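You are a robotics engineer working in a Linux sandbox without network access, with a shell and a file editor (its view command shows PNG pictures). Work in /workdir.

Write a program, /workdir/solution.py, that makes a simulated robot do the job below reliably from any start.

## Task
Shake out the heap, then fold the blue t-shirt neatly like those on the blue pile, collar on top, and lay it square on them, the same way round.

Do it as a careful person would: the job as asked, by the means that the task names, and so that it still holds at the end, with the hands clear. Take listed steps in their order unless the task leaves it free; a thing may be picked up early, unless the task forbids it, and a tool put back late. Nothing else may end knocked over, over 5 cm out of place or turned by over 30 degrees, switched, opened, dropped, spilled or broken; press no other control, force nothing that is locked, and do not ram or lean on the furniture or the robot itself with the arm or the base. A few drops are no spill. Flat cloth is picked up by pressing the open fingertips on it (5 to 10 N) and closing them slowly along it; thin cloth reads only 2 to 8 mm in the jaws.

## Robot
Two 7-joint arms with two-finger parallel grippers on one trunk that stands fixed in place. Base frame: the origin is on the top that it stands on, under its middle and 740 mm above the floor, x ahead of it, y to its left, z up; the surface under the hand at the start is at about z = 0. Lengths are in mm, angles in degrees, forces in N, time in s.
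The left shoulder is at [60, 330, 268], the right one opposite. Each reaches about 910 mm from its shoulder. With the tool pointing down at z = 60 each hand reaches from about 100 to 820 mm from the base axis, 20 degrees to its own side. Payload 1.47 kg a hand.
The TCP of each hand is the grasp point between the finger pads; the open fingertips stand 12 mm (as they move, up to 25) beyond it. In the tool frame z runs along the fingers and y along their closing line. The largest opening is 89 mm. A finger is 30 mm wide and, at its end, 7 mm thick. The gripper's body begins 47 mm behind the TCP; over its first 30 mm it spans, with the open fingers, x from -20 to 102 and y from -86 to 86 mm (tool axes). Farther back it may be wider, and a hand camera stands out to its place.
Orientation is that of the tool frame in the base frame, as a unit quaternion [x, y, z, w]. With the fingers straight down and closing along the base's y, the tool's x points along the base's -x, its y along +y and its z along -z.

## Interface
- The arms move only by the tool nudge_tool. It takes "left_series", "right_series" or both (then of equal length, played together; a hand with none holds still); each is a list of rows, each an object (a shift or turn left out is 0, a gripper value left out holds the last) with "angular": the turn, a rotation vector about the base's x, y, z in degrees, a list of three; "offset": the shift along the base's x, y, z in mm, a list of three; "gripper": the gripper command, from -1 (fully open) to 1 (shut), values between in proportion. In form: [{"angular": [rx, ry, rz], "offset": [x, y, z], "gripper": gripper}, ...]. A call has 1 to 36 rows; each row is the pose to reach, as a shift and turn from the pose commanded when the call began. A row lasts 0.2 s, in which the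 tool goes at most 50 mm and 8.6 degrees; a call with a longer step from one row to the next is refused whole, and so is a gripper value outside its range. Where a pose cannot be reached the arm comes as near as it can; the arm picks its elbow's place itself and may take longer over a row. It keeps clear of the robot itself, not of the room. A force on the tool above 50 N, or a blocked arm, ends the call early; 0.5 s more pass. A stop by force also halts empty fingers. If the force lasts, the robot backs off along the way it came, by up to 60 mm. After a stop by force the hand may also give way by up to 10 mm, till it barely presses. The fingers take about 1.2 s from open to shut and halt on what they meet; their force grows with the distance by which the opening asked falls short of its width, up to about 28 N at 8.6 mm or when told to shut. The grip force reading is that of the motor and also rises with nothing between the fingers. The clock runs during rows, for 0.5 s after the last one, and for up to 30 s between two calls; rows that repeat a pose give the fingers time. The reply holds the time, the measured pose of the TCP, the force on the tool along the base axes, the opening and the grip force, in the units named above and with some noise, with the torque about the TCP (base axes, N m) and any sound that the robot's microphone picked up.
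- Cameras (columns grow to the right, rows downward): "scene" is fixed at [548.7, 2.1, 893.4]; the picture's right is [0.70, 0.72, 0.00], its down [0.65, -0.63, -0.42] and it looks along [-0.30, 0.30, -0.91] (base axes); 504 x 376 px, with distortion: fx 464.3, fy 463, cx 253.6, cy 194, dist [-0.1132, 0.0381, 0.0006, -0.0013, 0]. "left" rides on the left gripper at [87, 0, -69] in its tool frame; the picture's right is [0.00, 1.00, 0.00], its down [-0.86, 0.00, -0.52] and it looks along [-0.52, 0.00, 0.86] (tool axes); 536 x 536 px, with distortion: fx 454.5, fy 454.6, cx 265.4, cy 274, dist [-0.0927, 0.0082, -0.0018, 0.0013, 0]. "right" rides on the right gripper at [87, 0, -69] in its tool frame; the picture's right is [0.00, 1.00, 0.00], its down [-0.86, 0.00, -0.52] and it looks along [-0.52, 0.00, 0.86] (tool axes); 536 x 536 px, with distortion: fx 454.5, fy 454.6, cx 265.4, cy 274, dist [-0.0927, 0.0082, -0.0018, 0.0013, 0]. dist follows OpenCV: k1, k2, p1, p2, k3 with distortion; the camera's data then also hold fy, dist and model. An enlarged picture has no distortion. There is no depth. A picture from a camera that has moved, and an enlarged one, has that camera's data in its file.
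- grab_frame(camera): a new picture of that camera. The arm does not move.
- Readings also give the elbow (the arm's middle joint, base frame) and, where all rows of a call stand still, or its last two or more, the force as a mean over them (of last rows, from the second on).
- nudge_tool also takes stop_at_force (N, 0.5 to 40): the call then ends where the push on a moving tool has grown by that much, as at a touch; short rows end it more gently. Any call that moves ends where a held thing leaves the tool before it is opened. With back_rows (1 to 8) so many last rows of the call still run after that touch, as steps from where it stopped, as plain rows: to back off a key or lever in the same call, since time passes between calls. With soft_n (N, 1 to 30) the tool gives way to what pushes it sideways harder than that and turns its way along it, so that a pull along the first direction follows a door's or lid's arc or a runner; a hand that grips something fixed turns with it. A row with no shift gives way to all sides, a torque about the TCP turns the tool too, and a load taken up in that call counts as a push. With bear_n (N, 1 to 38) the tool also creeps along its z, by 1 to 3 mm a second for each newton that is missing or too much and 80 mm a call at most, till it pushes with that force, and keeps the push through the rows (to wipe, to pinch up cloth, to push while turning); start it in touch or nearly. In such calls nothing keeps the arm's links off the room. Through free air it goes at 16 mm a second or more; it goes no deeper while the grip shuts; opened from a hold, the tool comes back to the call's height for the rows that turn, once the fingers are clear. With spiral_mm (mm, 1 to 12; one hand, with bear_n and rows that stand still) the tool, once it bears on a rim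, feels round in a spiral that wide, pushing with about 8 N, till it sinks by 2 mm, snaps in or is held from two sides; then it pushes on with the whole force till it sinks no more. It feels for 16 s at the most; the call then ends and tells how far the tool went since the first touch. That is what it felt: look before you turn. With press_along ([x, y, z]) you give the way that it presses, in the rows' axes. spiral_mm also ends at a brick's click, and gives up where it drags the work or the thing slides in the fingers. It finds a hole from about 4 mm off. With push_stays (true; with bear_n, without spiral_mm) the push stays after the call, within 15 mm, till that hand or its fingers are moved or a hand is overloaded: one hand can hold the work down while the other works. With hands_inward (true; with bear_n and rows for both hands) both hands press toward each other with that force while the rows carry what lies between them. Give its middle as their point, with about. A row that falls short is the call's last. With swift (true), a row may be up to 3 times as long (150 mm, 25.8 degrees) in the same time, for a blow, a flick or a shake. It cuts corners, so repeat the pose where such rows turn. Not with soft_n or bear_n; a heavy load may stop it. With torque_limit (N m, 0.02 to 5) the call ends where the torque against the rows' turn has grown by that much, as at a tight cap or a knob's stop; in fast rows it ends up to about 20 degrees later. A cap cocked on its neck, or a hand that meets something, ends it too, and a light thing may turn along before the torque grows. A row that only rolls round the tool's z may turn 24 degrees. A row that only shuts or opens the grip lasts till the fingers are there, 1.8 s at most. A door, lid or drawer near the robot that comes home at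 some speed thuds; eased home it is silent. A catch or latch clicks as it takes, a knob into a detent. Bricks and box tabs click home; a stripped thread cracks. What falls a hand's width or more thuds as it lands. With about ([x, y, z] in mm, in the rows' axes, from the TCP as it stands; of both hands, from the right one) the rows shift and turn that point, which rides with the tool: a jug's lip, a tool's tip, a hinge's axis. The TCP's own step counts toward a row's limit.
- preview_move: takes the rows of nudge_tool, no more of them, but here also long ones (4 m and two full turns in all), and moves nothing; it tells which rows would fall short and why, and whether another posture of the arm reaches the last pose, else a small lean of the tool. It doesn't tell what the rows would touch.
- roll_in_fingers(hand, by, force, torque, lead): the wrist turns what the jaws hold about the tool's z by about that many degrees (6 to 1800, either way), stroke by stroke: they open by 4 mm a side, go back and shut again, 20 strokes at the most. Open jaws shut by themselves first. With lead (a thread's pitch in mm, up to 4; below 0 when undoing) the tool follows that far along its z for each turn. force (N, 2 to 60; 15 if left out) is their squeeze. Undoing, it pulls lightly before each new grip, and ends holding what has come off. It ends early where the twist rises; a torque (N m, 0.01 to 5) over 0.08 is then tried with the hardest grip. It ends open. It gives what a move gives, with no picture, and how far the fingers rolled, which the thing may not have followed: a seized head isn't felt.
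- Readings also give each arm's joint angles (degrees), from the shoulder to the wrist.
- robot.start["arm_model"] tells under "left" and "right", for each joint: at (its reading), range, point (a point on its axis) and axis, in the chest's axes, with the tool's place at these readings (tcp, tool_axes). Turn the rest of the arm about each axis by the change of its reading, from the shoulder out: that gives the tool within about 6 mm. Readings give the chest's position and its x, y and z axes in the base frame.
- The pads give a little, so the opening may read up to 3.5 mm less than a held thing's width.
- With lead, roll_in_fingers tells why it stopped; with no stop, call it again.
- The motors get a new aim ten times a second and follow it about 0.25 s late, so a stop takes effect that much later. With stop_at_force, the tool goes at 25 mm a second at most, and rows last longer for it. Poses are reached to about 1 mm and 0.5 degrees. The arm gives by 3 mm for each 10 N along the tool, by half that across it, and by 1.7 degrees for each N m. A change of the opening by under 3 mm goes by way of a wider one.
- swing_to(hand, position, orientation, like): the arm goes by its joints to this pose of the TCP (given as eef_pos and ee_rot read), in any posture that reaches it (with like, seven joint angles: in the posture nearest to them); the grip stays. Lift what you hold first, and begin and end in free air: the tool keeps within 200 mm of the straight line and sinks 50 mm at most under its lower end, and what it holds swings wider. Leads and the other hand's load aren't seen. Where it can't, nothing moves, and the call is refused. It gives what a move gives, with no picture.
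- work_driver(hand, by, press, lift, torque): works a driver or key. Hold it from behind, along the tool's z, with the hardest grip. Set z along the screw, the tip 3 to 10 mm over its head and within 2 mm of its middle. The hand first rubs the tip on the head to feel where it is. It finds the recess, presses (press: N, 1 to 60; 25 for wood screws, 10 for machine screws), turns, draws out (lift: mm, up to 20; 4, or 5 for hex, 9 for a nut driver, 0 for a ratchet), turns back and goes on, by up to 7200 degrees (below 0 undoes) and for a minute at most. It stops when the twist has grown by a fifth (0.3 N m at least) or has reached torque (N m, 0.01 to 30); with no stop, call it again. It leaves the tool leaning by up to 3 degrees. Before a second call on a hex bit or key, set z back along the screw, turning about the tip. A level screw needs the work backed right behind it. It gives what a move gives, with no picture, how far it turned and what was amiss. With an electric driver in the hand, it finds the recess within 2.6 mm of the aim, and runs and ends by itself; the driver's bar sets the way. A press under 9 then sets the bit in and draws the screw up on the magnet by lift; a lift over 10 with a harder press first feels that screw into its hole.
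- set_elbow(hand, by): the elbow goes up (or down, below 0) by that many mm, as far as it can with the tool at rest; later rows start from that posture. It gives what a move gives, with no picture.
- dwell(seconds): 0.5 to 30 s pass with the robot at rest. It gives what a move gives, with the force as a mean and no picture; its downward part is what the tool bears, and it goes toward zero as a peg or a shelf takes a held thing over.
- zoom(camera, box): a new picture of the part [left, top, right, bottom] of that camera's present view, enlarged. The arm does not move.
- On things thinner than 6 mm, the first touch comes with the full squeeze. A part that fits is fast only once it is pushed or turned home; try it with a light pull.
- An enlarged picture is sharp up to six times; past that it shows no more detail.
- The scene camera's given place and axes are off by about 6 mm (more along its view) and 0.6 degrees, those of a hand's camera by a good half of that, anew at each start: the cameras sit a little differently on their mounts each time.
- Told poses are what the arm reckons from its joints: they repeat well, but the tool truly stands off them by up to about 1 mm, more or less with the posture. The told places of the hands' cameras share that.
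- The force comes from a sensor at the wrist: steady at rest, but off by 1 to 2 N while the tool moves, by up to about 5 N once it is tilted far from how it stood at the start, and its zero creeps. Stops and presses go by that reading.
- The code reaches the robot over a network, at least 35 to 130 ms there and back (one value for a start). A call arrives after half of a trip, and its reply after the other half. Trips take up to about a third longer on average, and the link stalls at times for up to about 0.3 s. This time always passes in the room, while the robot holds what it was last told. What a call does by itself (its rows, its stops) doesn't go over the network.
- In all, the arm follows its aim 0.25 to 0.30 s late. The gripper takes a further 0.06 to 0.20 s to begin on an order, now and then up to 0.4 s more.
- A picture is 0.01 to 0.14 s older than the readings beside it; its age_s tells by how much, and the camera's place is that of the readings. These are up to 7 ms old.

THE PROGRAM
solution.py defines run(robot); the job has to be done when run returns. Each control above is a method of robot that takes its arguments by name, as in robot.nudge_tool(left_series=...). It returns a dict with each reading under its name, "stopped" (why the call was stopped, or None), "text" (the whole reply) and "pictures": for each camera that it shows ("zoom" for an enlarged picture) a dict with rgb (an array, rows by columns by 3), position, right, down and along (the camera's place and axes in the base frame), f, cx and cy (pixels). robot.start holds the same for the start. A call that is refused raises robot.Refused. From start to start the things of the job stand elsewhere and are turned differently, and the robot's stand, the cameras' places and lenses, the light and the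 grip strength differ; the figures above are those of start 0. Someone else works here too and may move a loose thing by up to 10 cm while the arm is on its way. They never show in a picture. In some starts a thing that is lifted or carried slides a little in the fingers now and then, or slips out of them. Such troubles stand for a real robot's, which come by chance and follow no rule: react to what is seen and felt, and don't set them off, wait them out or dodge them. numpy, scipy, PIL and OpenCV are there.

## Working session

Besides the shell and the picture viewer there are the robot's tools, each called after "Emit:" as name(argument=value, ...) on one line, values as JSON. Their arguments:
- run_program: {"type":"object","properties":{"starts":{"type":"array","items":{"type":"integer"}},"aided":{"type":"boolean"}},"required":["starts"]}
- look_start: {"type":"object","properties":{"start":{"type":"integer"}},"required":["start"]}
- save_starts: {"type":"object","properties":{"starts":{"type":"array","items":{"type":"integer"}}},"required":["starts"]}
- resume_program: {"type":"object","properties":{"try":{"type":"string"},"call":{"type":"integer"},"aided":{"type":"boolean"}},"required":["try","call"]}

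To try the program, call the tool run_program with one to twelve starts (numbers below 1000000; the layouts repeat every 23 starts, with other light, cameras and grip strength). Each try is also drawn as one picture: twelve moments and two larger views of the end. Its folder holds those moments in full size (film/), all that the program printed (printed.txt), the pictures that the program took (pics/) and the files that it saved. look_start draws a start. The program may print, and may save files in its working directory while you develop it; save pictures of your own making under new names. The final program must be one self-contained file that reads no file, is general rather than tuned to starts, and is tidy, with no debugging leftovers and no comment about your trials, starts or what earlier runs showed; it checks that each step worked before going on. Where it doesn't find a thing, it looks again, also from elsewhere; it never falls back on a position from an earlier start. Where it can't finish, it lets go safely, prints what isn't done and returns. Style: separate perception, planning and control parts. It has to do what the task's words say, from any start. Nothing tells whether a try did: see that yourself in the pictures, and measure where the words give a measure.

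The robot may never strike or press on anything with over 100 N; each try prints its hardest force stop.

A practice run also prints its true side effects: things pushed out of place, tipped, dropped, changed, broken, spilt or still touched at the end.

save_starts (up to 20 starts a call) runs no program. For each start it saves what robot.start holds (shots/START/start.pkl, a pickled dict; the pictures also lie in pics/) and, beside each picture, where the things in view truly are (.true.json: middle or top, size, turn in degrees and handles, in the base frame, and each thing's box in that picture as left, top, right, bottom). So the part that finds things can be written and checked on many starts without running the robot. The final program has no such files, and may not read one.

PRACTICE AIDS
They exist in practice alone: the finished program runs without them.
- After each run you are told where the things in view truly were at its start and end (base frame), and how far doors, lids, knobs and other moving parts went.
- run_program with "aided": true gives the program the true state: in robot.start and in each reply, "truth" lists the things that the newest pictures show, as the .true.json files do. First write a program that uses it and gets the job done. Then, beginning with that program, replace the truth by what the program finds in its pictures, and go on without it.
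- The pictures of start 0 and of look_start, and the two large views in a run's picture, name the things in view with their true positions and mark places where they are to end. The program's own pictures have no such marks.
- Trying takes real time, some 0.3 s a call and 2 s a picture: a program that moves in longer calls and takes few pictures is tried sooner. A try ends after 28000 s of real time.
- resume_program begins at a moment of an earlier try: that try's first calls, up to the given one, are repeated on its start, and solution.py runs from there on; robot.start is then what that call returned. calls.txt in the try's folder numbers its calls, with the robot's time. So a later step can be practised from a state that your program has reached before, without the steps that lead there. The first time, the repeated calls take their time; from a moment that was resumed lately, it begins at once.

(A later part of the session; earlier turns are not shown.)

```bash
cd /workdir/dev; cat parts/a_head.py parts/b_perception.py
```

```text
"""Shake out a heaped t-shirt, fold it and lay it on the pile of folded ones.

Lengths are in mm and angles in degrees, in the robot's base frame. Places on the shirt are given as
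(s, t): s runs from the neck toward the hem and t across from the middle line.
"""
import itertools
from dataclasses import dataclass, field, replace

import cv2
import numpy as np
from scipy import ndimage, optimize
from scipy.spatial import cKDTree
from scipy.spatial.transform import Rotation

HANDS = ("left", "right")
OPEN = 89.0
CAMERA_IN_TOOL = np.array([87.0, 0.0, -69.0])
CAMERA_TILT = 31.1

# The t-shirt lying flat: half of its outline from the neck to the hem.
SHIRT_LENGTH = 445.0
SHIRT_HALF_WIDTH = 160.0
HALF_OUTLINE = np.array([(0, 50), (42, 131), (108, 244), (190, 195), (183, 160), (SHIRT_LENGTH, 160)])
OUTLINE = np.vstack([HALF_OUTLINE, HALF_OUTLINE[::-1] * [1, -1]])


class Setback(Exception):
    """A step did not work; the job goes on from a new look."""


# ---------------------------------------------------------------------------------------------------
# Geometry
# ---------------------------------------------------------------------------------------------------

def norm(v):
    return np.linalg.norm(v, axis=-1)


def unit(v):
    return np.asarray(v, float) / max(norm(v), 1e-9)


def heading(v):
    return float(np.degrees(np.arctan2(v[1], v[0])))


def direction(angle):
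    return np.stack([np.cos(np.radians(angle)), np.sin(np.radians(angle))], -1)


def wrap(angle):
    return (angle + 180.0) % 360.0 - 180.0


def other(hand):
    return HANDS[1 - HANDS.index(hand)]


def lifted(xy, z):
    xy = np.asarray(xy, float)
    return np.concatenate([xy, np.full(xy.shape[:-1] + (1,), float(z))], -1)


def densify(polygon, step):
    """Points along a closed polygon, at most step apart."""
    sides = zip(polygon, np.roll(polygon, -1, 0))
    return np.vstack([np.linspace(a, b, int(norm(b - a) / step) + 1, endpoint=False) for a, b in sides])


def surroundings(points, margin):
    """Points round the convex hull of the given ones, a margin away from it."""
    grown = (points[:, None] + margin * direction(np.arange(0, 360, 45))).reshape(-1, 2).astype(np.float32)
    return densify(cv2.approxPolyDP(cv2.convexHull(grown), 5, True)[:, 0].astype(float), 50)


@dataclass
class Frame:
    """Axes on the table: s along the angle, t to the left of it."""
    origin: np.ndarray
    angle: float

    @property
    def along(self):
        return direction(self.angle)

    @property
    def across(self):
        return direction(self.angle + 90.0)

    def at(self, s, t):
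        return self.origin + s * self.along + t * self.across

    def world(self, points):
        return self.origin + np.asarray(points, float) @ np.array([self.along, self.across])

    def local(self, points):
        return (np.asarray(points, float) - self.origin) @ np.array([self.along, self.across]).T


@dataclass
class Box:
    """A rectangle on the table: from the frame's origin along s, and to both sides of it."""
    frame: Frame
    length: float
    width: float
    height: float = 0.0

    @property
    def centre(self):
        return self.frame.at(self.length / 2, 0)

    def corners(self, margin=0.0):
        a, b, t = -margin, self.length + margin, self.width / 2 + margin
        return self.frame.world([(a, -t), (b, -t), (b, t), (a, t)])

    def distance(self, points):
        """How far the points lie outside (below zero: inside)."""
        over = np.abs(self.frame.local(points) - [self.length / 2, 0]) - [self.length / 2, self.width / 2]
        return norm(np.maximum(over, 0)) + np.minimum(over.max(-1), 0)


@dataclass
class Spheres:
    """A body roughly filled with spheres."""
    centres: np.ndarray
    radii: np.ndarray

    @staticmethod
    def join(parts):
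        return Spheres(np.vstack([p.centres for p in parts]), np.concatenate([p.radii for p in parts]))

    def gap_to(self, body):
        return float((norm(self.centres[:, None] - body.centres) - self.radii[:, None] - body.radii).min())

    def gap_to_sight(self, eye, points):
        """For each point, how far the line of sight to it passes the spheres."""
        rays, centres = points - eye, self.centres - eye
        length2 = (rays ** 2).sum(-1)[..., None]
        inner = rays @ centres.T
        share = np.clip(inner / length2, 0, 1)
        distance2 = (centres ** 2).sum(-1) - 2 * share * inner + share ** 2 * length2
        return (np.sqrt(np.maximum(distance2, 0)) - self.radii).min(-1)


@dataclass
class Pose:
    """A hand's pose: its TCP, its turn about the vertical, how far its fingers lean and how far they open."""
    position: np.ndarray
    yaw: float
    gap: float
    lean: np.ndarray = field(default_factory=lambda: np.zeros(2))

    @staticmethod
    def of(position, axes, gap, near_yaw):
        lean = np.degrees(np.arccos(np.clip(-axes[2, 2], -1, 1))) * unit(axes[:2, 2])
        return Pose(position, near_yaw + wrap(heading(-tilt(lean).T @ axes[:, 0]) - near_yaw), gap, lean)

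    @property
    def axes(self):
        return tilt(self.lean) @ turn_matrix([0, 0, np.radians(self.yaw)]) @ np.diag([-1.0, 1.0, -1.0])

    def moved(self, xy=(0, 0), z=0.0, **changes):
        return replace(self, position=self.position + [xy[0], xy[1], z], **changes)

    def toward(self, goal, share):
        pairs = zip((self.position, self.yaw, self.gap, self.lean), (goal.position, goal.yaw, goal.gap, goal.lean))
        return Pose(*(a + (b - a) * share for a, b in pairs))

    def turn_to(self, goal):
        return float(np.hypot(goal.yaw - self.yaw, norm(goal.lean - self.lean)))


def turn_matrix(vector):
    return cv2.Rodrigues(np.array(vector, float))[0]


def turn_vector(matrix):
    return cv2.Rodrigues(matrix)[0].ravel()


def tilt(lean):
    return turn_matrix(np.radians([lean[1], -lean[0], 0.0]))


def tips_beyond_tcp(gap):
    """The fingertips reach farther as they shut."""
    return np.sqrt(55.0 ** 2 - (gap / 2 - 9.0) ** 2) - 30.0


def fingertips(xy, z, closing, gap=0.0, lean=(0.0, 0.0)):
    """The pose with the fingertips at a place, closing along a heading."""
    pose = Pose(lifted(xy, z), closing - 90.0, gap, np.array(lean, float))
    return replace(pose, position=pose.position - tips_beyond_tcp(gap) * pose.axes[:, 2])


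# ---------------------------------------------------------------------------------------------------
# Perception
# ---------------------------------------------------------------------------------------------------

@dataclass
class Shot:
    """A picture, whether a hand's camera took it, and the robot's links that may stand in it."""
    picture: dict
    on_hand: bool
    links: Spheres = None

    def project(self, points):
        """Pixels of points in space, and whether each is in view (open fingers hide two corners)."""
        camera = self.picture
        rays = np.asarray(points, float) - camera["position"]
        depth = np.maximum(rays @ camera["along"], 1e-3)
        x, y = rays @ camera["right"] / depth, rays @ camera["down"] / depth
        r2 = np.minimum(x * x + y * y, 1.5)
        k1, k2, p1, p2, k3 = camera.get("dist", np.zeros(5))
        gain = 1 + r2 * (k1 + r2 * (k2 + r2 * k3))
        u = camera["cx"] + camera["f"] * (x * gain + 2 * p1 * x * y + p2 * (r2 + 2 * x * x))
        v = camera["cy"] + camera.get("fy", camera["f"]) * (y * gain + 2 * p2 * x * y + p1 * (r2 + 2 * y * y))
        rows, columns = camera["rgb"].shape[:2]
        seen = (r2 < 1.5) & (u > 1) & (u < columns - 2) & (v > 1) & (v < rows - 2)
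        if self.on_hand:
            seen &= (np.abs(x) < np.maximum(0.33, 0.46 - 0.33 * y)) | (y < 0.15)
        return u, v, seen


def wood_colour(picture):
    """The table's colour in this picture: the median of its warm, but not orange, pixels."""
    pixels = cv2.resize(picture["rgb"], None, fx=0.25, fy=0.25, interpolation=cv2.INTER_AREA).reshape(-1, 3) + 1.0
    warmth = np.log(pixels[:, 0] / pixels[:, 2])
    usable = (warmth < 1.0) & (pixels[:, 0] > 60)
    warm = usable & (warmth > np.percentile(warmth[usable], 85) - 0.12) if usable.any() else ~usable
    return np.median(pixels[warm], 0)


class TopView:
    """A picture redrawn as seen from straight above on a level plane, and sorted by colour."""

    def __init__(self, shot, centre, half, height=0.0, cell=2.0):
        self.shot, self.cell, self.height = shot, cell, height
        picture = shot.picture
        self.corner = np.asarray(centre, float) - half
        self.camera = np.asarray(picture["position"], float)
        steps = np.arange(0.0, 2 * half, cell)
        self.xy = self.corner + np.stack(np.meshgrid(steps, steps), -1)
        u, v, self.seen = shot.project(lifted(self.xy, height))
        if shot.links is not None:
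            gaps = shot.links.gap_to_sight(self.camera, lifted(self.xy[2::4, 2::4], height))
            self.seen &= cv2.resize(gaps, self.seen.shape) > 0
        source = cv2.GaussianBlur(picture["rgb"].astype(np.float32), (0, 0), 0.4 * cell) + 1.0
        self.rgb = cv2.remap(source, u.astype(np.float32), v.astype(np.float32), cv2.INTER_LINEAR,
                             borderMode=cv2.BORDER_REPLICATE)
        red, green, blue = np.moveaxis(self.rgb / wood_colour(picture), -1, 0)
        self.warmth = np.log(red / blue)
        self.brightness = red
        self.blue = self.seen & (self.warmth < -0.65) & (green > 1.35 * red) & (blue > 0.25)
        self.orange = self.seen & (self.warmth > 0.3) & (red > 1.12 * green) & (red > 0.6)
        self.wood = self.seen & (np.abs(self.warmth) < 0.25) & (np.abs(np.log(red / green)) < 0.12)

    def cells(self, points):
        return (np.asarray(points, float) - self.corner) / self.cell

    def sample(self, image, points):
        x, y = np.moveaxis(self.cells(points), -1, 0)
        return ndimage.map_coordinates(image.astype(np.float32), [y, x], order=1, mode="nearest")

    def disk(self, radius):
        size = 2 * max(1, round(radius / self.cell)) + 1
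        return cv2.getStructuringElement(cv2.MORPH_ELLIPSE, (size, size))

    def patches(self, allowed):
        """The pieces of blue cloth, print included, the largest first."""
        mask = cv2.morphologyEx((self.blue & allowed).astype(np.uint8), cv2.MORPH_OPEN, self.disk(2))
        orange = cv2.morphologyEx((self.orange & allowed).astype(np.uint8), cv2.MORPH_OPEN, self.disk(4))
        mask = cv2.morphologyEx(mask | orange, cv2.MORPH_CLOSE, self.disk(4))
        mask |= cv2.morphologyEx(mask, cv2.MORPH_CLOSE, self.disk(24)) & cv2.dilate(orange, self.disk(24))
        mask = cv2.morphologyEx(ndimage.binary_fill_holes(mask).astype(np.uint8), cv2.MORPH_OPEN, self.disk(4))
        labels, count = ndimage.label(mask)
        found = [labels == i + 1 for i in range(count)]
        found = [Patch(self, m) for m in found if (m & self.blue).sum() * self.cell ** 2 > 2500]
        return sorted(found, key=lambda patch: -patch.area)


class Patch:
    """One connected piece of cloth in a top view."""

    def __init__(self, view, mask):
        self.view, self.mask = view, mask
        self.points = view.xy[mask]
        self.area = len(self.points) * view.cell ** 2
        self.centre = self.points.mean(0)
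        contours = cv2.findContours(mask.astype(np.uint8), cv2.RETR_EXTERNAL, cv2.CHAIN_APPROX_NONE)[0]
        self.outline = max(contours, key=len)[:, 0] * view.cell + view.corner
        inside = ndimage.distance_transform_edt(np.pad(mask, 1))[1:-1, 1:-1]
        self.depth = np.where(mask, inside - 0.5, 0.5 - ndimage.distance_transform_edt(~mask)) * view.cell
        self.whole = bool(np.all(view.seen[(self.depth > -6) & (self.depth <= 0)])
                          and not (mask[[0, -1]].any() or mask[:, [0, -1]].any()))
        pale = cv2.blur((mask & ~view.blue & (self.depth > 5) & (view.brightness > 0.6)).astype(np.float32), (3, 3)) > 0.4
        disc = cv2.morphologyEx(ndimage.binary_fill_holes(pale).astype(np.uint8), cv2.MORPH_OPEN, view.disk(20))
        self.emblem = view.xy[disc > 0]
        self.lettering = view.xy[pale & (cv2.dilate(disc, view.disk(8)) == 0)]

    def depth_at(self, points):
        """How far the points lie inside the cloth (below zero: outside)."""
        return self.view.sample(self.depth, points)

    def shows_print(self):
        return (len(self.emblem) + len(self.lettering)) * self.view.cell ** 2 > 300

    def extreme(self, way, band=6.0):
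        """The middle of the part of the outline that lies farthest along a direction."""
        reach = self.outline @ way
        return self.outline[reach > reach.max() - band].mean(0)

    def corners(self):
        """The outline's convex corners: where the least of a ring round it lies on the cloth."""
        ring = 24.0 * direction(np.arange(0, 360, 10))
        covered = np.clip(0.5 + self.depth_at(self.outline[:, None] + ring) / 6, 0, 1).mean(1)
        sharpest = covered == ndimage.minimum_filter1d(covered, int(50 / self.view.cell), mode="wrap")
        return self.outline[sharpest & (covered < 0.43)]

    def print_frame(self):
        """A frame at the emblem with s toward the hem, or None if the print does not show in full."""
        if min(len(self.emblem), len(self.lettering)) * self.view.cell ** 2 < 500:
            return None
        return Frame(self.emblem.mean(0), heading(self.lettering.mean(0) - self.emblem.mean(0)))


@dataclass
class Table:
    """The table top as half planes (outward normal, offset); walls are the edges with no drop behind."""
    edges: list
    walls: list

    def inside(self, points):
        return self._within(self.edges, points)

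    def wall_distance(self, points):
        return self._within(self.walls, points)

    @staticmethod
    def _within(edges, points):
        return np.min([offset - points @ normal for normal, offset in edges] + [np.full(points.shape[:-1], 1e4)], 0)


def find_table(shots):
    """Fit a rectangle to what looks like wood, and tell which of its edges are walls."""
    def woodiness(view):
        cloth = cv2.dilate(cv2.morphologyEx(view.blue.astype(np.uint8), cv2.MORPH_CLOSE, view.disk(56)), view.disk(16))
        judged = view.seen & (view.brightness > 0.22) & (view.wood | (cloth == 0))
        return np.where(judged, np.clip((view.warmth + 0.15) / 0.05, -1, 1), np.nan)

    views = [TopView(shot, (250, 0), 1000, cell=8.0) for shot in shots]
    scores = [woodiness(view) for view in views]
    judged = np.isfinite(scores)
    wood = np.where(judged, scores, -1).max(0)
    share = np.nansum(scores, 0) / np.maximum(judged.sum(0), 1)
    known = judged.any(0)
    points, score = views[0].xy[known], (0.6 * wood + 0.4 * share)[known]

    def best_rectangle(angle):
        bins = np.arange(-1500, 1500, 6.0)
        frame = Frame(np.zeros(2), angle)
        counts = np.histogram2d(*frame.local(points).T, bins=(bins, bins), weights=score)[0]
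        middle = int(np.searchsorted(bins, 0))
        spans = [slice(middle - 40, middle + 40)] * 2
        for axis in (0, 1) * 3:
            profile = counts[:, spans[1]].sum(1) if axis == 0 else counts[spans[0]].sum(0)
            total = np.r_[0, np.cumsum(profile + 1e-3)]
            end = int(np.argmax(total - np.minimum.accumulate(total)))
            spans[axis] = slice(int(np.argmin(total[:end + 1])), end)
        edges = [(direction(angle + turn), offset) for turn, offset in (
            (0, bins[spans[0].stop]), (180, -bins[spans[0].start]),
            (90, bins[spans[1].stop]), (270, -bins[spans[1].start]))]
        return counts[spans[0], spans[1]].sum(), angle, edges

    rough = max(map(best_rectangle, np.arange(0, 90, 3.0)), key=lambda fit: fit[0])[1]
    edges = max(map(best_rectangle, rough + np.arange(-2, 2.1, 0.5)), key=lambda fit: fit[0])[2]
    return Table(edges, [edge for edge in edges if is_wall(views, *edge)])


def is_wall(views, normal, offset):
    """A wall is all about as bright as the wood before it; beyond a free edge the darker floor shows."""
    shades = []
    for view in views:
        beyond = view.xy @ normal - offset
        strip = view.seen & (beyond > 20) & (beyond < 110)
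        before = view.xy[strip] - np.outer(beyond[strip] + 35, normal)
        on_wood = view.sample(view.wood, before) > 0.9
        shades += list(view.brightness[strip][on_wood] / view.sample(view.brightness, before)[on_wood])
    print("  wall?", round(heading(normal)), len(shades), np.percentile(shades or [0], [10, 25, 50]).round(2))  # dbg
    return len(shades) > 200 and np.percentile(shades, 20) > 0.71


class Ground:
    """What the pictures so far tell of the table top: where it is clear, and where other things lie."""

    def __init__(self):
        self.view, self.clear, self.coloured, self.odd = None, False, False, 0

    def add(self, shot):
        view = self.view = TopView(shot, (250, 0), 800, cell=8.0)
        clear = view.wood | (cv2.dilate(view.blue.astype(np.uint8), view.disk(48)) > 0)
        grey = np.abs(view.warmth + 0.45) < 0.3
        self.clear = self.clear | clear
        self.coloured = self.coloured | (view.seen & ~clear & ~grey & (view.brightness > 0.3))
        self.odd = self.odd + (view.seen & ~clear)

    def things(self, table):
        taken = (self.coloured | (self.odd > 1)) & ~self.clear & (table.inside(self.view.xy) > 25)
        return self.view.xy[cv2.morphologyEx(taken.astype(np.uint8), cv2.MORPH_OPEN, self.view.disk(16)) > 0]

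    def share_unseen(self, points):
        return float((self.view.sample(self.clear | (self.odd > 0), points) < 0.5).mean())


def fit_box(patch, angle, spread=12.0):
    """The rectangle along the patch's straight edges, with its s axis near the given angle."""
    def edges_at(turn):
        local = Frame(patch.centre, turn).local(patch.outline)
        size = np.ptp(local, axis=0)
        middle = (local.max(0) + local.min(0)) / 2
        found, scatter = [], 0.0
        for axis, sign in itertools.product((0, 1), (-1, 1)):
            on_edge = ((np.abs(local[:, 1 - axis] - middle[1 - axis]) < 0.36 * size[1 - axis])
                       & (sign * (local[:, axis] - middle[axis]) > 0))
            values = sign * local[on_edge, axis] if on_edge.any() else size[axis:axis + 1] / 2
            neckline = axis == 0 and sign < 0
            found.append(sign * (np.percentile(values, 90 if neckline else 50) + patch.view.cell / 2))
            scatter += 0.0 if neckline else np.abs(values - np.median(values)).mean()
        return scatter, turn, found

    _, turn, (top, bottom, right, left) = min(map(edges_at, angle + np.arange(-spread, spread + 0.1, 0.5)),
                                              key=lambda fit: fit[0])
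    return Box(Frame(Frame(patch.centre, turn).at(top, (left + right) / 2), turn), bottom - top, left - right)


def folded_shirt(patch):
    """The box of a folded shirt that lies print up, s from the collar on; None if the patch is no such thing."""
    if patch.print_frame() is None:
        return None
    box = fit_box(patch, patch.print_frame().angle)
    filled = 0.85 < patch.area / (box.length * box.width) < 1.12
    return replace(box, height=patch.view.height) if filled and 0.97 < box.length / box.width < 1.5 else None


def emblem_height(first, second):
    """The emblem's height from two views of it: where the two lines of sight come nearest."""
    rows, values = [], []
    for patch in (first, second):
        ray = unit(lifted(patch.emblem.mean(0), patch.view.height) - patch.view.camera)
        rows.append(np.eye(3) - np.outer(ray, ray))
        values.append(rows[-1] @ patch.view.camera)
    return float(np.linalg.lstsq(np.vstack(rows), np.concatenate(values), rcond=None)[0][2])


def find_hem(patch):
    """A frame at the middle of the hem with s pointing out of the shirt, and the hem's width; or None."""
    across, side = np.linspace(-0.9, 0.9, 15), np.linspace(-150, -15, 10)
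    marks, chest = np.vstack([patch.emblem, patch.lettering]), patch.print_frame()
    best, lowest = None, 17.0
    for a, b in itertools.permutations(patch.corners() if patch.area > 78000 else [], 2):
        frame, width = Frame((a + b) / 2, heading(a - b) - 90), norm(a - b)
        if not 0.82 < width / (2 * SHIRT_HALF_WIDTH) < 1.1 or patch.depth_at(frame.at(-80, 0)[None])[0] < 40:
            continue
        bulge = patch.depth_at(frame.world(np.c_[0 * across, across * width / 2]))
        misfits = [np.abs(bulge - np.clip(bulge[7], -22, 22) * (1 - across ** 2)).mean()]
        for sign in (1, -1):
            misfits.append(min(np.abs(patch.depth_at(frame.world(np.c_[side, sign * width / 2 + slant * side]))).mean()
                               for slant in np.linspace(-0.15, 0.15, 5)))
        mirrored = frame.world(frame.local(patch.points[::7]) * [1, -1])
        cost = np.mean(misfits) + 40 * (patch.depth_at(mirrored) < -10).mean()
        if patch.shows_print():
            s, t = frame.local(marks.mean(0))
            cost += 0.1 * abs(t) + 0.1 * max(0.0, s + 170)
        if chest is not None:
            cost += 0.3 * max(0.0, abs(wrap(chest.angle - frame.angle)) - 30)
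        if cost < lowest:
            best, lowest = (frame, width), cost
    return best


def differs(patch, view, judged):
    """Whether a part of a new view shows the cloth otherwise than the patch has it."""
    depth = patch.depth_at(view.xy)
    changed = judged & ((view.blue & (depth < -16)) | (view.wood & (depth > 16)))
    return changed.sum() * view.cell ** 2 > 500


def fit_shirt(patch, guess, open_sides=(1, -1)):
    """Fit the shirt's neck, and the shoulders and seams of its open sides; gives its frame and the misfit."""
    neck = np.vstack([np.linspace((4, 10), (0, 50), 4), np.linspace((4, 58), (12, 73), 2)])
    flank = np.vstack([np.linspace((20, 89), (42, 131), 4),
                       np.linspace((220, SHIRT_HALF_WIDTH), (390, SHIRT_HALF_WIDTH), 10)])
    model = np.vstack([neck, neck * [1, -1]] + [flank * [1, side] for side in open_sides])
    fit = optimize.least_squares(lambda x: patch.depth_at(Frame(x[:2] - 1000, x[2] - 1000).world(model)),
                                 np.r_[guess.origin, guess.angle] + 1000, loss="soft_l1", f_scale=4.0,
                                 x_scale=[1, 1, 0.3], diff_step=3e-4)
    return Frame(fit.x[:2] - 1000, fit.x[2] - 1000), float(np.abs(fit.fun).mean())


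def edge_along(patch, start, way, span=14.0):
    """How far the cloth reaches from a point along a heading, over a finger's width."""
    ahead, aside = Frame(start, way).local(patch.outline).T
    near = (np.abs(aside) < span) & (ahead > 0)
    return float(np.percentile(ahead[near], 70)) if near.any() else 0.0


def shape_flaw(patch, box, length, width):
    """What keeps folded cloth in its box from having a length and a width, or None."""
    if abs(box.width - width) > 26:
        return "its width is not that of the pile"
    if abs(box.length - length) > 0.12 * length:
        return "its length does not suit the pile"
    if np.abs(box.frame.local(patch.outline)[:, 1]).max() > box.width / 2 + 18:
        return "a piece of it sticks out"
    return None


@dataclass
class Stacking:
    """How a shirt lies on the pile: its emblem's place, how far a ridge narrows that, and its overhang."""
    emblem: np.ndarray
    slack: float
    skew: float
    overhang: float
    aside: float

    @staticmethod
    def of(patch, pile):
        if patch.print_frame() is None:
            return None
        emblem, outline = pile.frame.local(patch.emblem), pile.frame.local(patch.outline)
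        along, across = emblem.std(0)
        skew = wrap(patch.print_frame().angle - pile.frame.angle)
        overhang = (np.abs(outline - [pile.length / 2, 0]) - [pile.length / 2, pile.width / 2]).max()
        return Stacking(emblem.mean(0), 4 * (along - across), skew, overhang,
                        (outline[:, 1].min() + outline[:, 1].max()) / 2)

    def flaw(self):
        if self.overhang > 29:
            return "it hangs over the pile's edge"
        if abs(self.emblem[1]) > 18 or abs(self.skew) > 14 or not 100 < self.emblem[0] < 148:
            return "it does not lie square on the pile"
        return "it is rumpled" if abs(self.slack) > 16 else None
```

```bash
cd /workdir/dev; cat parts/c_arms.py parts/e_control.py
```

```text
# ---------------------------------------------------------------------------------------------------
# Planning: the arms
# ---------------------------------------------------------------------------------------------------

HOVER = 165.0
MAST = Spheres(np.array([(-10.0, 0.0, z) for z in range(30, 750, 45)]), np.array([55.0] * 2 + [22.0] * 14))


@dataclass
class Stance:
    """An arm at given joint angles."""
    joints: np.ndarray
    tcp: np.ndarray
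    axes: np.ndarray
    points: np.ndarray
    joint_axes: np.ndarray

    def links(self):
        shoulder, elbow, wrist = self.points[[0, 3, 4]]
        centres = np.vstack([np.outer([0.3, 0.65], shoulder * [0, 0, 1]) + shoulder * [1, 1, 0],
                             np.linspace(shoulder, elbow, 4), np.linspace(elbow, wrist, 5)[1:]])
        return Spheres(centres, np.array([70.0] * 5 + [80.0] + [65.0] * 4))

    def hand(self, gap):
        knuckle = 10.0 + 0.4 * gap
        shape = np.array([(0, 0, -240, 55), (0, 0, -170, 52), (0, 0, -100, 52), (0, knuckle, -55, 40),
                          (0, -knuckle, -55, 40), (80, 0, -75, 24), (0, 0, 0, 22)], float)
        return Spheres(self.tcp + shape[:, :3] @ self.axes.T, shape[:, 3])

    def body(self, gap=OPEN):
        return Spheres.join([self.links(), self.hand(gap)])


class Arm:
    """The kinematics of one arm, from the model that the robot gives."""

    def __init__(self, start, hand):
        model, chest = start["arm_model"][hand], np.array(start["chest position"])
        self.model_joints, self.limits = np.array(model["at"]), np.array(model["range"])
        self.points, self.tcp = np.array(model["point"]) + chest, np.array(model["tcp"]) + chest
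        self.joint_axes = np.array([unit(axis) for axis in model["axis"]])
        self.axes = Rotation.from_matrix(np.array(model["tool_axes"]).T).as_matrix()
        self.shoulder = self.points[0]
        self.upper_arm, self.forearm = norm(np.diff(self.points[[0, 3, 4]], axis=0))
        wrist = (self.points[4] - self.tcp) @ self.axes
        self.wrist_aside, self.wrist_behind = norm(wrist[:2]), -wrist[2]

    def stance(self, joints):
        turn, shift, points, axes = np.eye(3), np.zeros(3), [], []
        for point, axis, angle in zip(self.points, self.joint_axes, np.radians(joints - self.model_joints)):
            points.append(turn @ point + shift)
            axes.append(turn @ axis)
            turn = turn @ turn_matrix(axis * angle)
            shift = points[-1] - turn @ point
        return Stance(joints, turn @ self.tcp + shift, turn @ self.axes, np.array(points), np.array(axes))

    def approach(self, stance, pose, free=np.ones(7), rounds=6):
        """Move to a pose by the least joint motion, as the robot does; gives the stance and the miss."""
        goal = pose.axes
        for left in range(rounds, -1, -1):
            error = np.r_[(pose.position - stance.tcp) / 1000, turn_vector(goal @ stance.axes.T)]
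            miss = 1000 * norm(error[:3]) + 300 * norm(error[3:])
            if miss < 1.0 or left == 0:
                return stance, miss
            jacobian = np.vstack([np.cross(stance.joint_axes, stance.tcp - stance.points).T / 1000,
                                  stance.joint_axes.T]) * free
            change = np.degrees(jacobian.T @ np.linalg.solve(jacobian @ jacobian.T + 1e-4 * np.eye(6), error))
            stance = self.stance(stance.joints + change * min(1.0, 25.0 / max(np.abs(change).max(), 1e-9)))

    def posture(self, pose, twist=0.0):
        """The elbow-up stance for a pose, the upper arm twisted as given; None if out of reach."""
        aim = heading(pose.position - self.wrist_behind * pose.axes[:, 2] - self.shoulder)
        model_aim = heading(self.joint_axes[1]) - 90.0
        base = wrap(self.model_joints[0] + np.sign(self.joint_axes[0, 2]) * (aim - model_aim))
        guess = self.stance(np.array([base, 0, twist, 120, 0, 60, 0.0]))
        roll = np.degrees(Rotation.from_matrix(pose.axes @ guess.axes.T).as_rotvec() @ guess.joint_axes[6])
        guess = self.stance(guess.joints + roll * np.eye(7)[6])
        stance, miss = self.approach(guess, pose, 1 - np.eye(7)[2], rounds=14)
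        return self.stance(np.r_[stance.joints[:6], wrap(stance.joints[6])]) if miss < 2 else None


@dataclass
class Step:
    """Poses to pass through together, one for each grip, and the mm that a row may cover on the way."""
    poses: tuple
    pace: float = 45.0
    swift: bool = False
    least_rows: int = 1


@dataclass
class Plan:
    """Who carries out a list of steps: for each grip the hand, its half turn and its first stance."""
    hands: tuple
    turns: tuple
    stances: tuple
    swept: Spheres
    margin: float

    def assign(self, steps):
        """The steps with their poses keyed by hand."""
        return [replace(step, poses={hand: replace(pose, yaw=pose.yaw + turn)
                                     for hand, turn, pose in zip(self.hands, self.turns, step.poses)})
                for step in steps]


class ArmPlanner:
    """Rehearses motions on the arm models. A margin is the mm to spare at the tightest spot."""

    AMPLE = 30.0

    def __init__(self, start):
        self.arms = {hand: Arm(start, hand) for hand in HANDS}
        self.cameras = {hand: start["pictures"][hand] for hand in HANDS}
        self.table, self.pile = Table([], []), None
        self.dice = np.random.default_rng(0)

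    def wall_margin(self, stance, gap=OPEN):
        tool = stance.hand(gap)
        return min((self.table.wall_distance(stance.points[[3, 4], :2]) - [128, 118]).min(),
                   (self.table.wall_distance(tool.centres[:, :2]) - tool.radii).min() - 15)

    def pile_margin(self, stance, gap):
        """The room between the fingertips and the pile, from beside or from above."""
        if self.pile is None:
            return np.inf
        tip = stance.tcp + tips_beyond_tcp(gap) * stance.axes[:, 2]
        return max(self.pile.distance(tip[:2]) - 22, 2 * (tip[2] - self.pile.height + 4))

    def nears_wall(self, hand, stance, poses):
        """Whether following the poses would bring an arm close to a wall, and closer than it is."""
        least = min(-28.0, self.wall_margin(stance, 0.0) - 10)
        stances = itertools.accumulate(poses, lambda now, pose: self.arms[hand].approach(now, pose)[0], initial=stance)
        return any(self.wall_margin(now, 0.0) < least for now in stances)

    def margin(self, hand, stance, gap=OPEN):
        """The room from joint limits, full stretch, walls, the pile, the mast and the arm's own base."""
        arm, wrist = self.arms[hand], stance.points[4]
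        spare_angle = np.minimum(stance.joints - arm.limits[:, 0], arm.limits[:, 1] - stance.joints).min()
        column = Spheres(stance.links().centres[:3], np.full(3, 70.0))
        return min(4 * (spare_angle - 4), arm.upper_arm + arm.forearm - 6 - norm(wrist - arm.shoulder),
                   self.wall_margin(stance, gap), self.pile_margin(stance, gap), stance.body(gap).gap_to(MAST) - 15,
                   stance.hand(gap).gap_to(column) - 25)

    def rehearse(self, hand, poses):
        """The best way for one arm to follow the poses: its stances and their margin."""
        arm, best = self.arms[hand], (None, -np.inf)
        for twist in (0, -15, 15, -30, 30, -45, 45):
            stance, stances, margin = arm.posture(poses[0], twist), [], np.inf
            if stance is None:
                break
            for pose in poses:
                stance, miss = arm.approach(stance, pose)
                stances.append(stance)
                margin = min(margin, self.margin(hand, stance, pose.gap), np.inf if miss < 3 else -miss)
                if margin < max(best[1], -60):
                    break
            else:
                best = (stances, margin) if margin > best[1] + 3 else best
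            if best[1] > self.AMPLE:
                break
        return best

    def plan(self, steps, stances, choices=None):
        """Find hands and half turns for the steps' grips. The plan's margin is below zero if none will do."""
        count = len(steps[0].poses)
        rows = [steps[0].poses]
        for before, after in zip(steps, steps[1:]):
            pairs = list(zip(before.poses, after.poses))
            n = max(int(max(norm(b.position - a.position) / 110, a.turn_to(b) / 25)) + 1 for a, b in pairs)
            rows += [[a.toward(b, (i + 1) / n) for a, b in pairs] for i in range(n)]
        best, best_score = Plan((), (), (), None, -np.inf), -np.inf
        for hands in choices or itertools.permutations(HANDS, count):
            options = []
            for i, hand in enumerate(hands):
                tried = [(turn, *self.rehearse(hand, [replace(row[i], yaw=row[i].yaw + turn) for row in rows]))
                         for turn in (0, 180)]
                options.append([(turn, path, margin, [s.body(row[i].gap) for s, row in zip(path, rows)])
                                for turn, path, margin in tried if path])
            for combination in itertools.product(*options):
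                turns, paths, margins, bodies = zip(*combination)
                margin = min(margins)
                if count == 2:
                    margin = min(margin, min(a.gap_to(b) for a, b in zip(*bodies)) - 15)
                travel = sum(np.abs(path[0].joints - stances[hand].joints).max() for hand, path in zip(hands, paths))
                score = min(margin, self.AMPLE) - 0.02 * travel
                if score > best_score:
                    swept = Spheres.join([body for part in bodies for body in part])
                    best, best_score = Plan(hands, turns, tuple(path[0] for path in paths), swept, margin), score
        return best

    def swing_margin(self, hand, stances, obstacle):
        """The margin of straight moves in joint angles; what the first and last stance lack is not held against them."""
        legs = [np.linspace(a.joints, b.joints, 3 + int(np.abs(b.joints - a.joints).max() / 15))
                for a, b in zip(stances, stances[1:])]
        margins = np.array([(self.margin(hand, s), (s.body(60.0).gap_to(obstacle) - 10) / 4, s.tcp[2] - HOVER + 45)
                            for s in map(self.arms[hand].stance, np.vstack(legs))])
        return float((margins - np.minimum(0, np.minimum(margins[0], margins[-1]) - 5)).min())

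    def way(self, hand, start, goal, obstacle, tries):
        """The margin and the stances of a swing; where the straight one is tight, some detours are tried."""
        best = self.swing_margin(hand, [start, goal], obstacle), [goal]
        for _ in range(tries):
            if best[0] > 0:
                break
            joints = start.joints + (goal.joints - start.joints) * self.dice.uniform(0, 1, 7)
            via = self.arms[hand].stance(joints + self.dice.normal(0, 1, 7) * [15, 15, 8, 15, 5, 10, 0])
            if self.margin(hand, via) > best[0] and via.tcp[2] > HOVER and via.axes[2, 2] < -0.5:
                best = max(best, (self.swing_margin(hand, [start, via, goal], obstacle), [via, goal]), key=lambda w: w[0])
        return best

    def resting_places(self, hand, stance):
        """Stances with the hand raised, round the shoulder on this side of the mast, the nearest first."""
        arm, places = self.arms[hand], []
        for reach, angle in itertools.product((290, 400, 520, 630), np.sign(arm.shoulder[1]) * np.arange(-80, 141, 20)):
            xy = arm.shoulder[:2] + reach * direction(angle)
            place = arm.posture(Pose(lifted(xy, 240), angle - 180, OPEN))
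            if place is not None and self.table.inside(xy) > (-150 if reach < 500 else 0):
                places.append(arm.stance(np.r_[place.joints[:6], stance.joints[6]]))
        places = [place for place in places if self.margin(hand, place) > 10]
        return sorted(places, key=lambda place: np.abs(place.joints - stance.joints).max())

    def out_of_the_way(self, stances, room):
        """The first of an idle arm's stances where room(body) is ample, else the best; and that room."""
        rated = []
        for stance in stances:
            rated.append((stance, room(stance.body())))
            if rated[-1][1] > self.AMPLE:
                break
        return max(rated, key=lambda option: option[1])

    def route(self, stances, goals):
        """Swings (hand, stance) that bring both arms to their goals in turn, by way of a rest if need be."""
        def worked_out(legs, tries):
            now, least, swings = dict(stances), np.inf, []
            for hand, goal in legs:
                least = min(least, goal.body(34.0).gap_to(now[other(hand)].body(34.0)))
                if least < -15:
                    break
                margin, way = self.way(hand, now[hand], goal, now[other(hand)].body(60.0), tries)
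                now[hand], least, swings = goal, min(least, margin), swings + [(hand, stance) for stance in way]
            return least, swings

        def candidates():
            direct = [[(hand, goals[hand]) for hand in order if goals[hand] is not stances[hand]]
                      for order in (HANDS, HANDS[::-1])]
            yield from ((legs, tries) for tries in (0, 60) for legs in direct)
            rests = [[(hand, p) for p in self.resting_places(hand, stances[hand])[:12]] for hand in HANDS]
            for hand, rest in filter(None, itertools.chain(*itertools.zip_longest(*rests))):
                yield [(hand, rest), (other(hand), goals[other(hand)]), (hand, goals[hand])], 25

        best, best_margin = None, -15.0
        for legs, tries in candidates():
            margin, swings = worked_out(legs, tries)
            if margin > 0:
                return swings
            if margin > best_margin:
                best, best_margin = swings, margin
        if best is None:
            raise Setback("the arms have no free way to the next step")
        return best

    def first_stances(self, plan, stances):
        """The plan's first stances, with one that is out of their way for an idle arm."""
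        goals = dict(zip(plan.hands, plan.stances))
        for idle in set(HANDS) - set(plan.hands):
            goals[idle], room = self.out_of_the_way([stances[idle]] + self.resting_places(idle, stances[idle]), plan.swept.gap_to)
            if room < -10:
                raise Setback(f"the {idle} arm cannot get out of the way")
        return goals

    def can_begin(self, plan, stances):
        try:
            self.route(stances, self.first_stances(plan, stances))
        except Setback:
            return False
        return True

    def camera_pose(self, xy, height, yaw):
        """The pose that has the hand's camera look straight down from a place."""
        pose = Pose(lifted(xy, height), yaw, OPEN, CAMERA_TILT * direction(yaw + 180))
        return replace(pose, position=pose.position - pose.axes @ CAMERA_IN_TOOL)

    def share_in_view(self, hand, pose, points):
        axes, tip = pose.axes, np.radians(CAMERA_TILT)
        camera = dict(self.cameras[hand], position=pose.position + axes @ CAMERA_IN_TOOL, right=axes[:, 1],
                      down=axes @ [-np.cos(tip), 0, -np.sin(tip)], along=axes @ [-np.sin(tip), 0, np.cos(tip)])
        return Shot(camera, True).project(points)[2].mean()

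    def beside(self, hand, stances, pose, points):
        """A pose beside the given one, for a second view of the same points."""
        def merit(goal):
            stance, miss = self.arms[hand].approach(stances[hand], goal, rounds=10)
            room = min(10.0, self.margin(hand, stance), stance.body().gap_to(stances[other(hand)].body()) - 20)
            return room - miss + 100 * self.share_in_view(hand, goal, points)

        turns = (120, -120, 150, -150, 180, 90, -90, 45, -45, 0)
        return max((pose.moved(115 * direction(pose.yaw + turn)) for turn in turns), key=merit)

    def viewpoint(self, region, stances):
        """A hand, and stances for both arms, that show a region of the table from above."""
        middle, points = (region.min(0) + region.max(0)) / 2, lifted(region, 0)
        shifts = [np.zeros(2)] + [r * direction(a) for r in (60, 130, 220) for a in range(0, 360, 45)]
        options = []
        for hand, shift, height, skew in itertools.product(HANDS, shifts, (480.0, 580.0, 660.0), range(-90, 91, 30)):
            outward = middle + shift - self.arms[hand].shoulder[:2]
            if 150 < norm(outward) < 700:
                cost = norm(shift) + 0.2 * height + 0.15 * abs(skew) + 0.05 * norm(outward)
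                options.append((cost, hand, (middle + shift, height, heading(outward) - 180 + skew)))
        rests = {hand: self.resting_places(hand, stances[hand]) for hand in HANDS}
        best, best_cost = None, np.inf
        for cost, hand, place in sorted(options, key=lambda option: option[0]):
            if cost > best_cost:
                break
            pose = self.camera_pose(*place)
            cost += 6000 * (1 - self.share_in_view(hand, pose, points))
            stance = self.arms[hand].posture(pose) if cost < best_cost else None
            if stance is None or self.margin(hand, stance) < 15:
                continue
            eye, busy = lifted(*place[:2]), stance.body()
            idle, room = self.out_of_the_way([stances[other(hand)]] + rests[other(hand)], lambda body: min(
                body.gap_to(busy), body.gap_to_sight(eye, points).min() + 15))
            cost += 5 * max(0.0, 10 - room)
            if cost < best_cost and idle.body().gap_to(busy) > 0:
                best, best_cost = (hand, {hand: stance, other(hand): idle}), cost
        if best is None:
            raise Setback("no camera can be brought over the place")
        return best


# ---------------------------------------------------------------------------------------------------
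# Control
# ---------------------------------------------------------------------------------------------------

class Hands:
    """Moves the arms and checks that they did as they were told."""

    HOLDING = 1.0
    FIRM = 2.1

    def __init__(self, robot, planner):
        self.robot, self.planner = robot, planner
        self.reading = robot.start
        self.gaps = {hand: self.opening(hand) for hand in HANDS}

    def opening(self, hand):
        return self.reading[hand + "_finger_gap"]

    def stances(self):
        return {hand: self.planner.arms[hand].stance(np.array(self.reading[hand + "_joint angles"])) for hand in HANDS}

    def pose(self, hand, near_yaw=0.0):
        axes = Rotation.from_quat(self.reading[hand + "_ee_rot"]).as_matrix()
        return Pose.of(np.array(self.reading[hand + "_eef_pos"]), axes, self.gaps[hand], near_yaw)

    def shot(self, camera, picture=None):
        picture = picture or self.robot.grab_frame(camera=camera)["pictures"][camera]
        links = Spheres.join([MAST] + [stance.links() if hand == camera else stance.body(self.gaps[hand])
                                       for hand, stance in self.stances().items()])
        return Shot(picture, camera in HANDS, Spheres(links.centres, links.radii + 5))

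    def _call(self, control, **arguments):
        try:
            self.reading = control(**arguments)
        except self.robot.Refused as refusal:
            raise Setback(f"the robot refused a move: {refusal}") from refusal

    def follow(self, steps, **options):
        """Pass through steps whose poses are keyed by hand. Cloth that slips out does not end the motion."""
        for swift, group in itertools.groupby(steps, lambda step: step.swift):
            group = list(group)
            poses, rows = {hand: self.pose(hand, pose.yaw) for hand, pose in group[0].poses.items()}, []
            for step in group:
                n = max([step.least_rows] + [int(np.ceil(max(norm(goal.position - poses[hand].position) / step.pace,
                                                             poses[hand].turn_to(goal) / 8.0)))
                                             for hand, goal in step.poses.items()])
                rows += [{hand: poses[hand].toward(goal, (i + 1) / n) for hand, goal in step.poses.items()}
                         for i in range(n)]
                poses = step.poses
            for first in range(0, len(rows), 36):
                self._send(rows[first:first + 36], **options, **({"swift": True} if swift else {}))
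                if self.reading["stopped"] and "stop_at_force" in options:
                    return
                if self.reading["stopped"]:
                    raise Setback(self.reading["stopped"])
                for hand, goal in rows[first:first + 36][-1].items():
                    if norm(goal.position - self.pose(hand).position) > 14:
                        raise Setback(f"the {hand} hand fell short of its goal")

    def _send(self, rows, **options):
        series = {}
        for hand in rows[0]:
            if self.planner.nears_wall(hand, self.stances()[hand], [row[hand] for row in rows]):
                raise Setback(f"the {hand} arm would come too near a wall")
            start = self.pose(hand, rows[0][hand].yaw)
            series[hand + "_series"] = [{
                "offset": (row[hand].position - start.position).tolist(),
                "angular": np.degrees(turn_vector(row[hand].axes @ start.axes.T)).tolist(),
                "gripper": float(np.clip(1 - 2 * row[hand].gap / OPEN, -1, 1))} for row in rows]
        self._call(self.robot.nudge_tool, **series, **options)
        self.gaps.update({hand: pose.gap for hand, pose in rows[-1].items()})

    def set_gaps(self, gaps):
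        poses = {hand: self.pose(hand).moved(gap=gap) for hand, gap in gaps.items() if abs(gap - self.gaps[hand]) > 3}
        if poses:
            self.follow([Step(poses)])

    def rise(self):
        """Lift the hands that are low: straight up, or else away from the other arm."""
        def lift(hand, aside):
            pose, post = self.pose(hand), self.planner.arms[other(hand)].shoulder
            return pose.moved(aside * unit((pose.position - post)[:2]), HOVER - pose.position[2])

        for aside in (0.0, 100.0):
            low = {hand: lift(hand, aside) for hand in HANDS if self.pose(hand).position[2] < HOVER - 40}
            try:
                return self.follow([Step(low)] if low else [])
            except Setback:
                if aside:
                    raise

    def swing(self, hand, goal):
        """Go to a stance by the joints, in pieces short enough for the tool to keep near a straight line."""
        arm, start = self.planner.arms[hand], self.stances()[hand]
        middle = arm.stance((start.joints + goal.joints) / 2)
        for stance in [middle] * int(norm(middle.tcp - (start.tcp + goal.tcp) / 2) > 130) + [goal]:
            try:
                self.reading = self.robot.swing_to(hand=hand, position=stance.tcp.tolist(), like=stance.joints.tolist(),
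                                                   orientation=Rotation.from_matrix(stance.axes).as_quat().tolist())
            except self.robot.Refused:
                print("refused", hand, self.stances()[hand].joints.round(), stance.joints.round(), self.stances()[other(hand)].joints.round())  # dbg
                self.glide(hand, stance)
            if self.reading["stopped"] or norm(self.pose(hand).position - stance.tcp) > 14:
                raise Setback(f"the {hand} arm did not finish its swing")

    def glide(self, hand, goal):
        """Lead the tool, in rows, along the way that a swing to a stance would take."""
        arm, start, poses = self.planner.arms[hand], self.stances()[hand], [self.pose(hand)]
        for joints in np.linspace(start.joints, goal.joints, 3 + int(np.abs(goal.joints - start.joints).max() / 30))[1:]:
            stance = arm.stance(joints)
            poses.append(Pose.of(stance.tcp, stance.axes, self.gaps[hand], poses[-1].yaw))
        self.follow([Step({hand: pose}) for pose in poses[1:]])

    def travel(self, goals):
        """Bring the arms to stances; a hand without one stays."""
        self.rise()
        stances = self.stances()
        goals = {hand: goals[hand] if hand in goals and np.abs(goals[hand].joints - now.joints).max() > 1 else now
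                 for hand, now in stances.items()}
        for hand, goal in self.planner.route(stances, goals):
            self.swing(hand, goal)

    def pinch(self, grips):
        """Press the open fingertips on the cloth and shut them slowly along it."""
        series, shares = {}, np.array([0, 0, 0, 0.2, 0.4, 0.6, 0.8, 1, 1, 1])
        for hand, grip in grips.items():
            series[hand + "_series"] = [{"gripper": float(1 - 2 * grip.gap * (1 - shut) / OPEN),
                                         "offset": lifted(grip.creep * crept * direction(grip.inward), 0).tolist(),
                                         "angular": [0, 0, 0.3 * (i % 2)]}
                                        for i, (shut, crept) in enumerate(zip(shares[1:], shares))]
            self.gaps[hand] = 0.0
        self._call(self.robot.nudge_tool, bear_n=6, **series)

    def take(self, down, grips):
        """Go down to poses keyed by hand and pinch. A hand with a poor hold tries again deeper; tells by how much."""
        deeper = dict.fromkeys(down, 0.0)
        for attempt in range(3):
            if attempt:
                self.follow([Step({hand: self.pose(hand, pose.yaw).moved(z=4, gap=pose.gap) for hand, pose in down.items()},
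                                  least_rows=2),
                             Step({hand: pose.moved(z=25) for hand, pose in down.items()})])
                down = {hand: pose.moved(7 * direction(grips[hand].inward)) for hand, pose in down.items()}
                deeper.update({hand: 7.0 * attempt for hand in down})
            self.follow([Step(down)])
            self.pinch({hand: grips[hand] for hand in down})
            print("pinch", {hand: self.opening(hand) for hand in down})  # dbg
            down = {hand: pose for hand, pose in down.items() if self.opening(hand) < self.FIRM}
            if not down:
                break
        if any(self.opening(hand) < self.HOLDING for hand in down):
            raise Setback("the fingers got no hold of the cloth")
        return list(deeper.values())

    def release(self, hands, gap, wipes=()):
        steps = release_steps(Step(tuple(self.pose(hand) for hand in hands)), gap, wipes)
        self.follow([replace(step, poses=dict(zip(hands, step.poses))) for step in steps])

    def check_hold(self, hands):
        if any(self.opening(hand) < self.HOLDING for hand in hands):
            raise Setback("the cloth slipped out of the fingers")
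```

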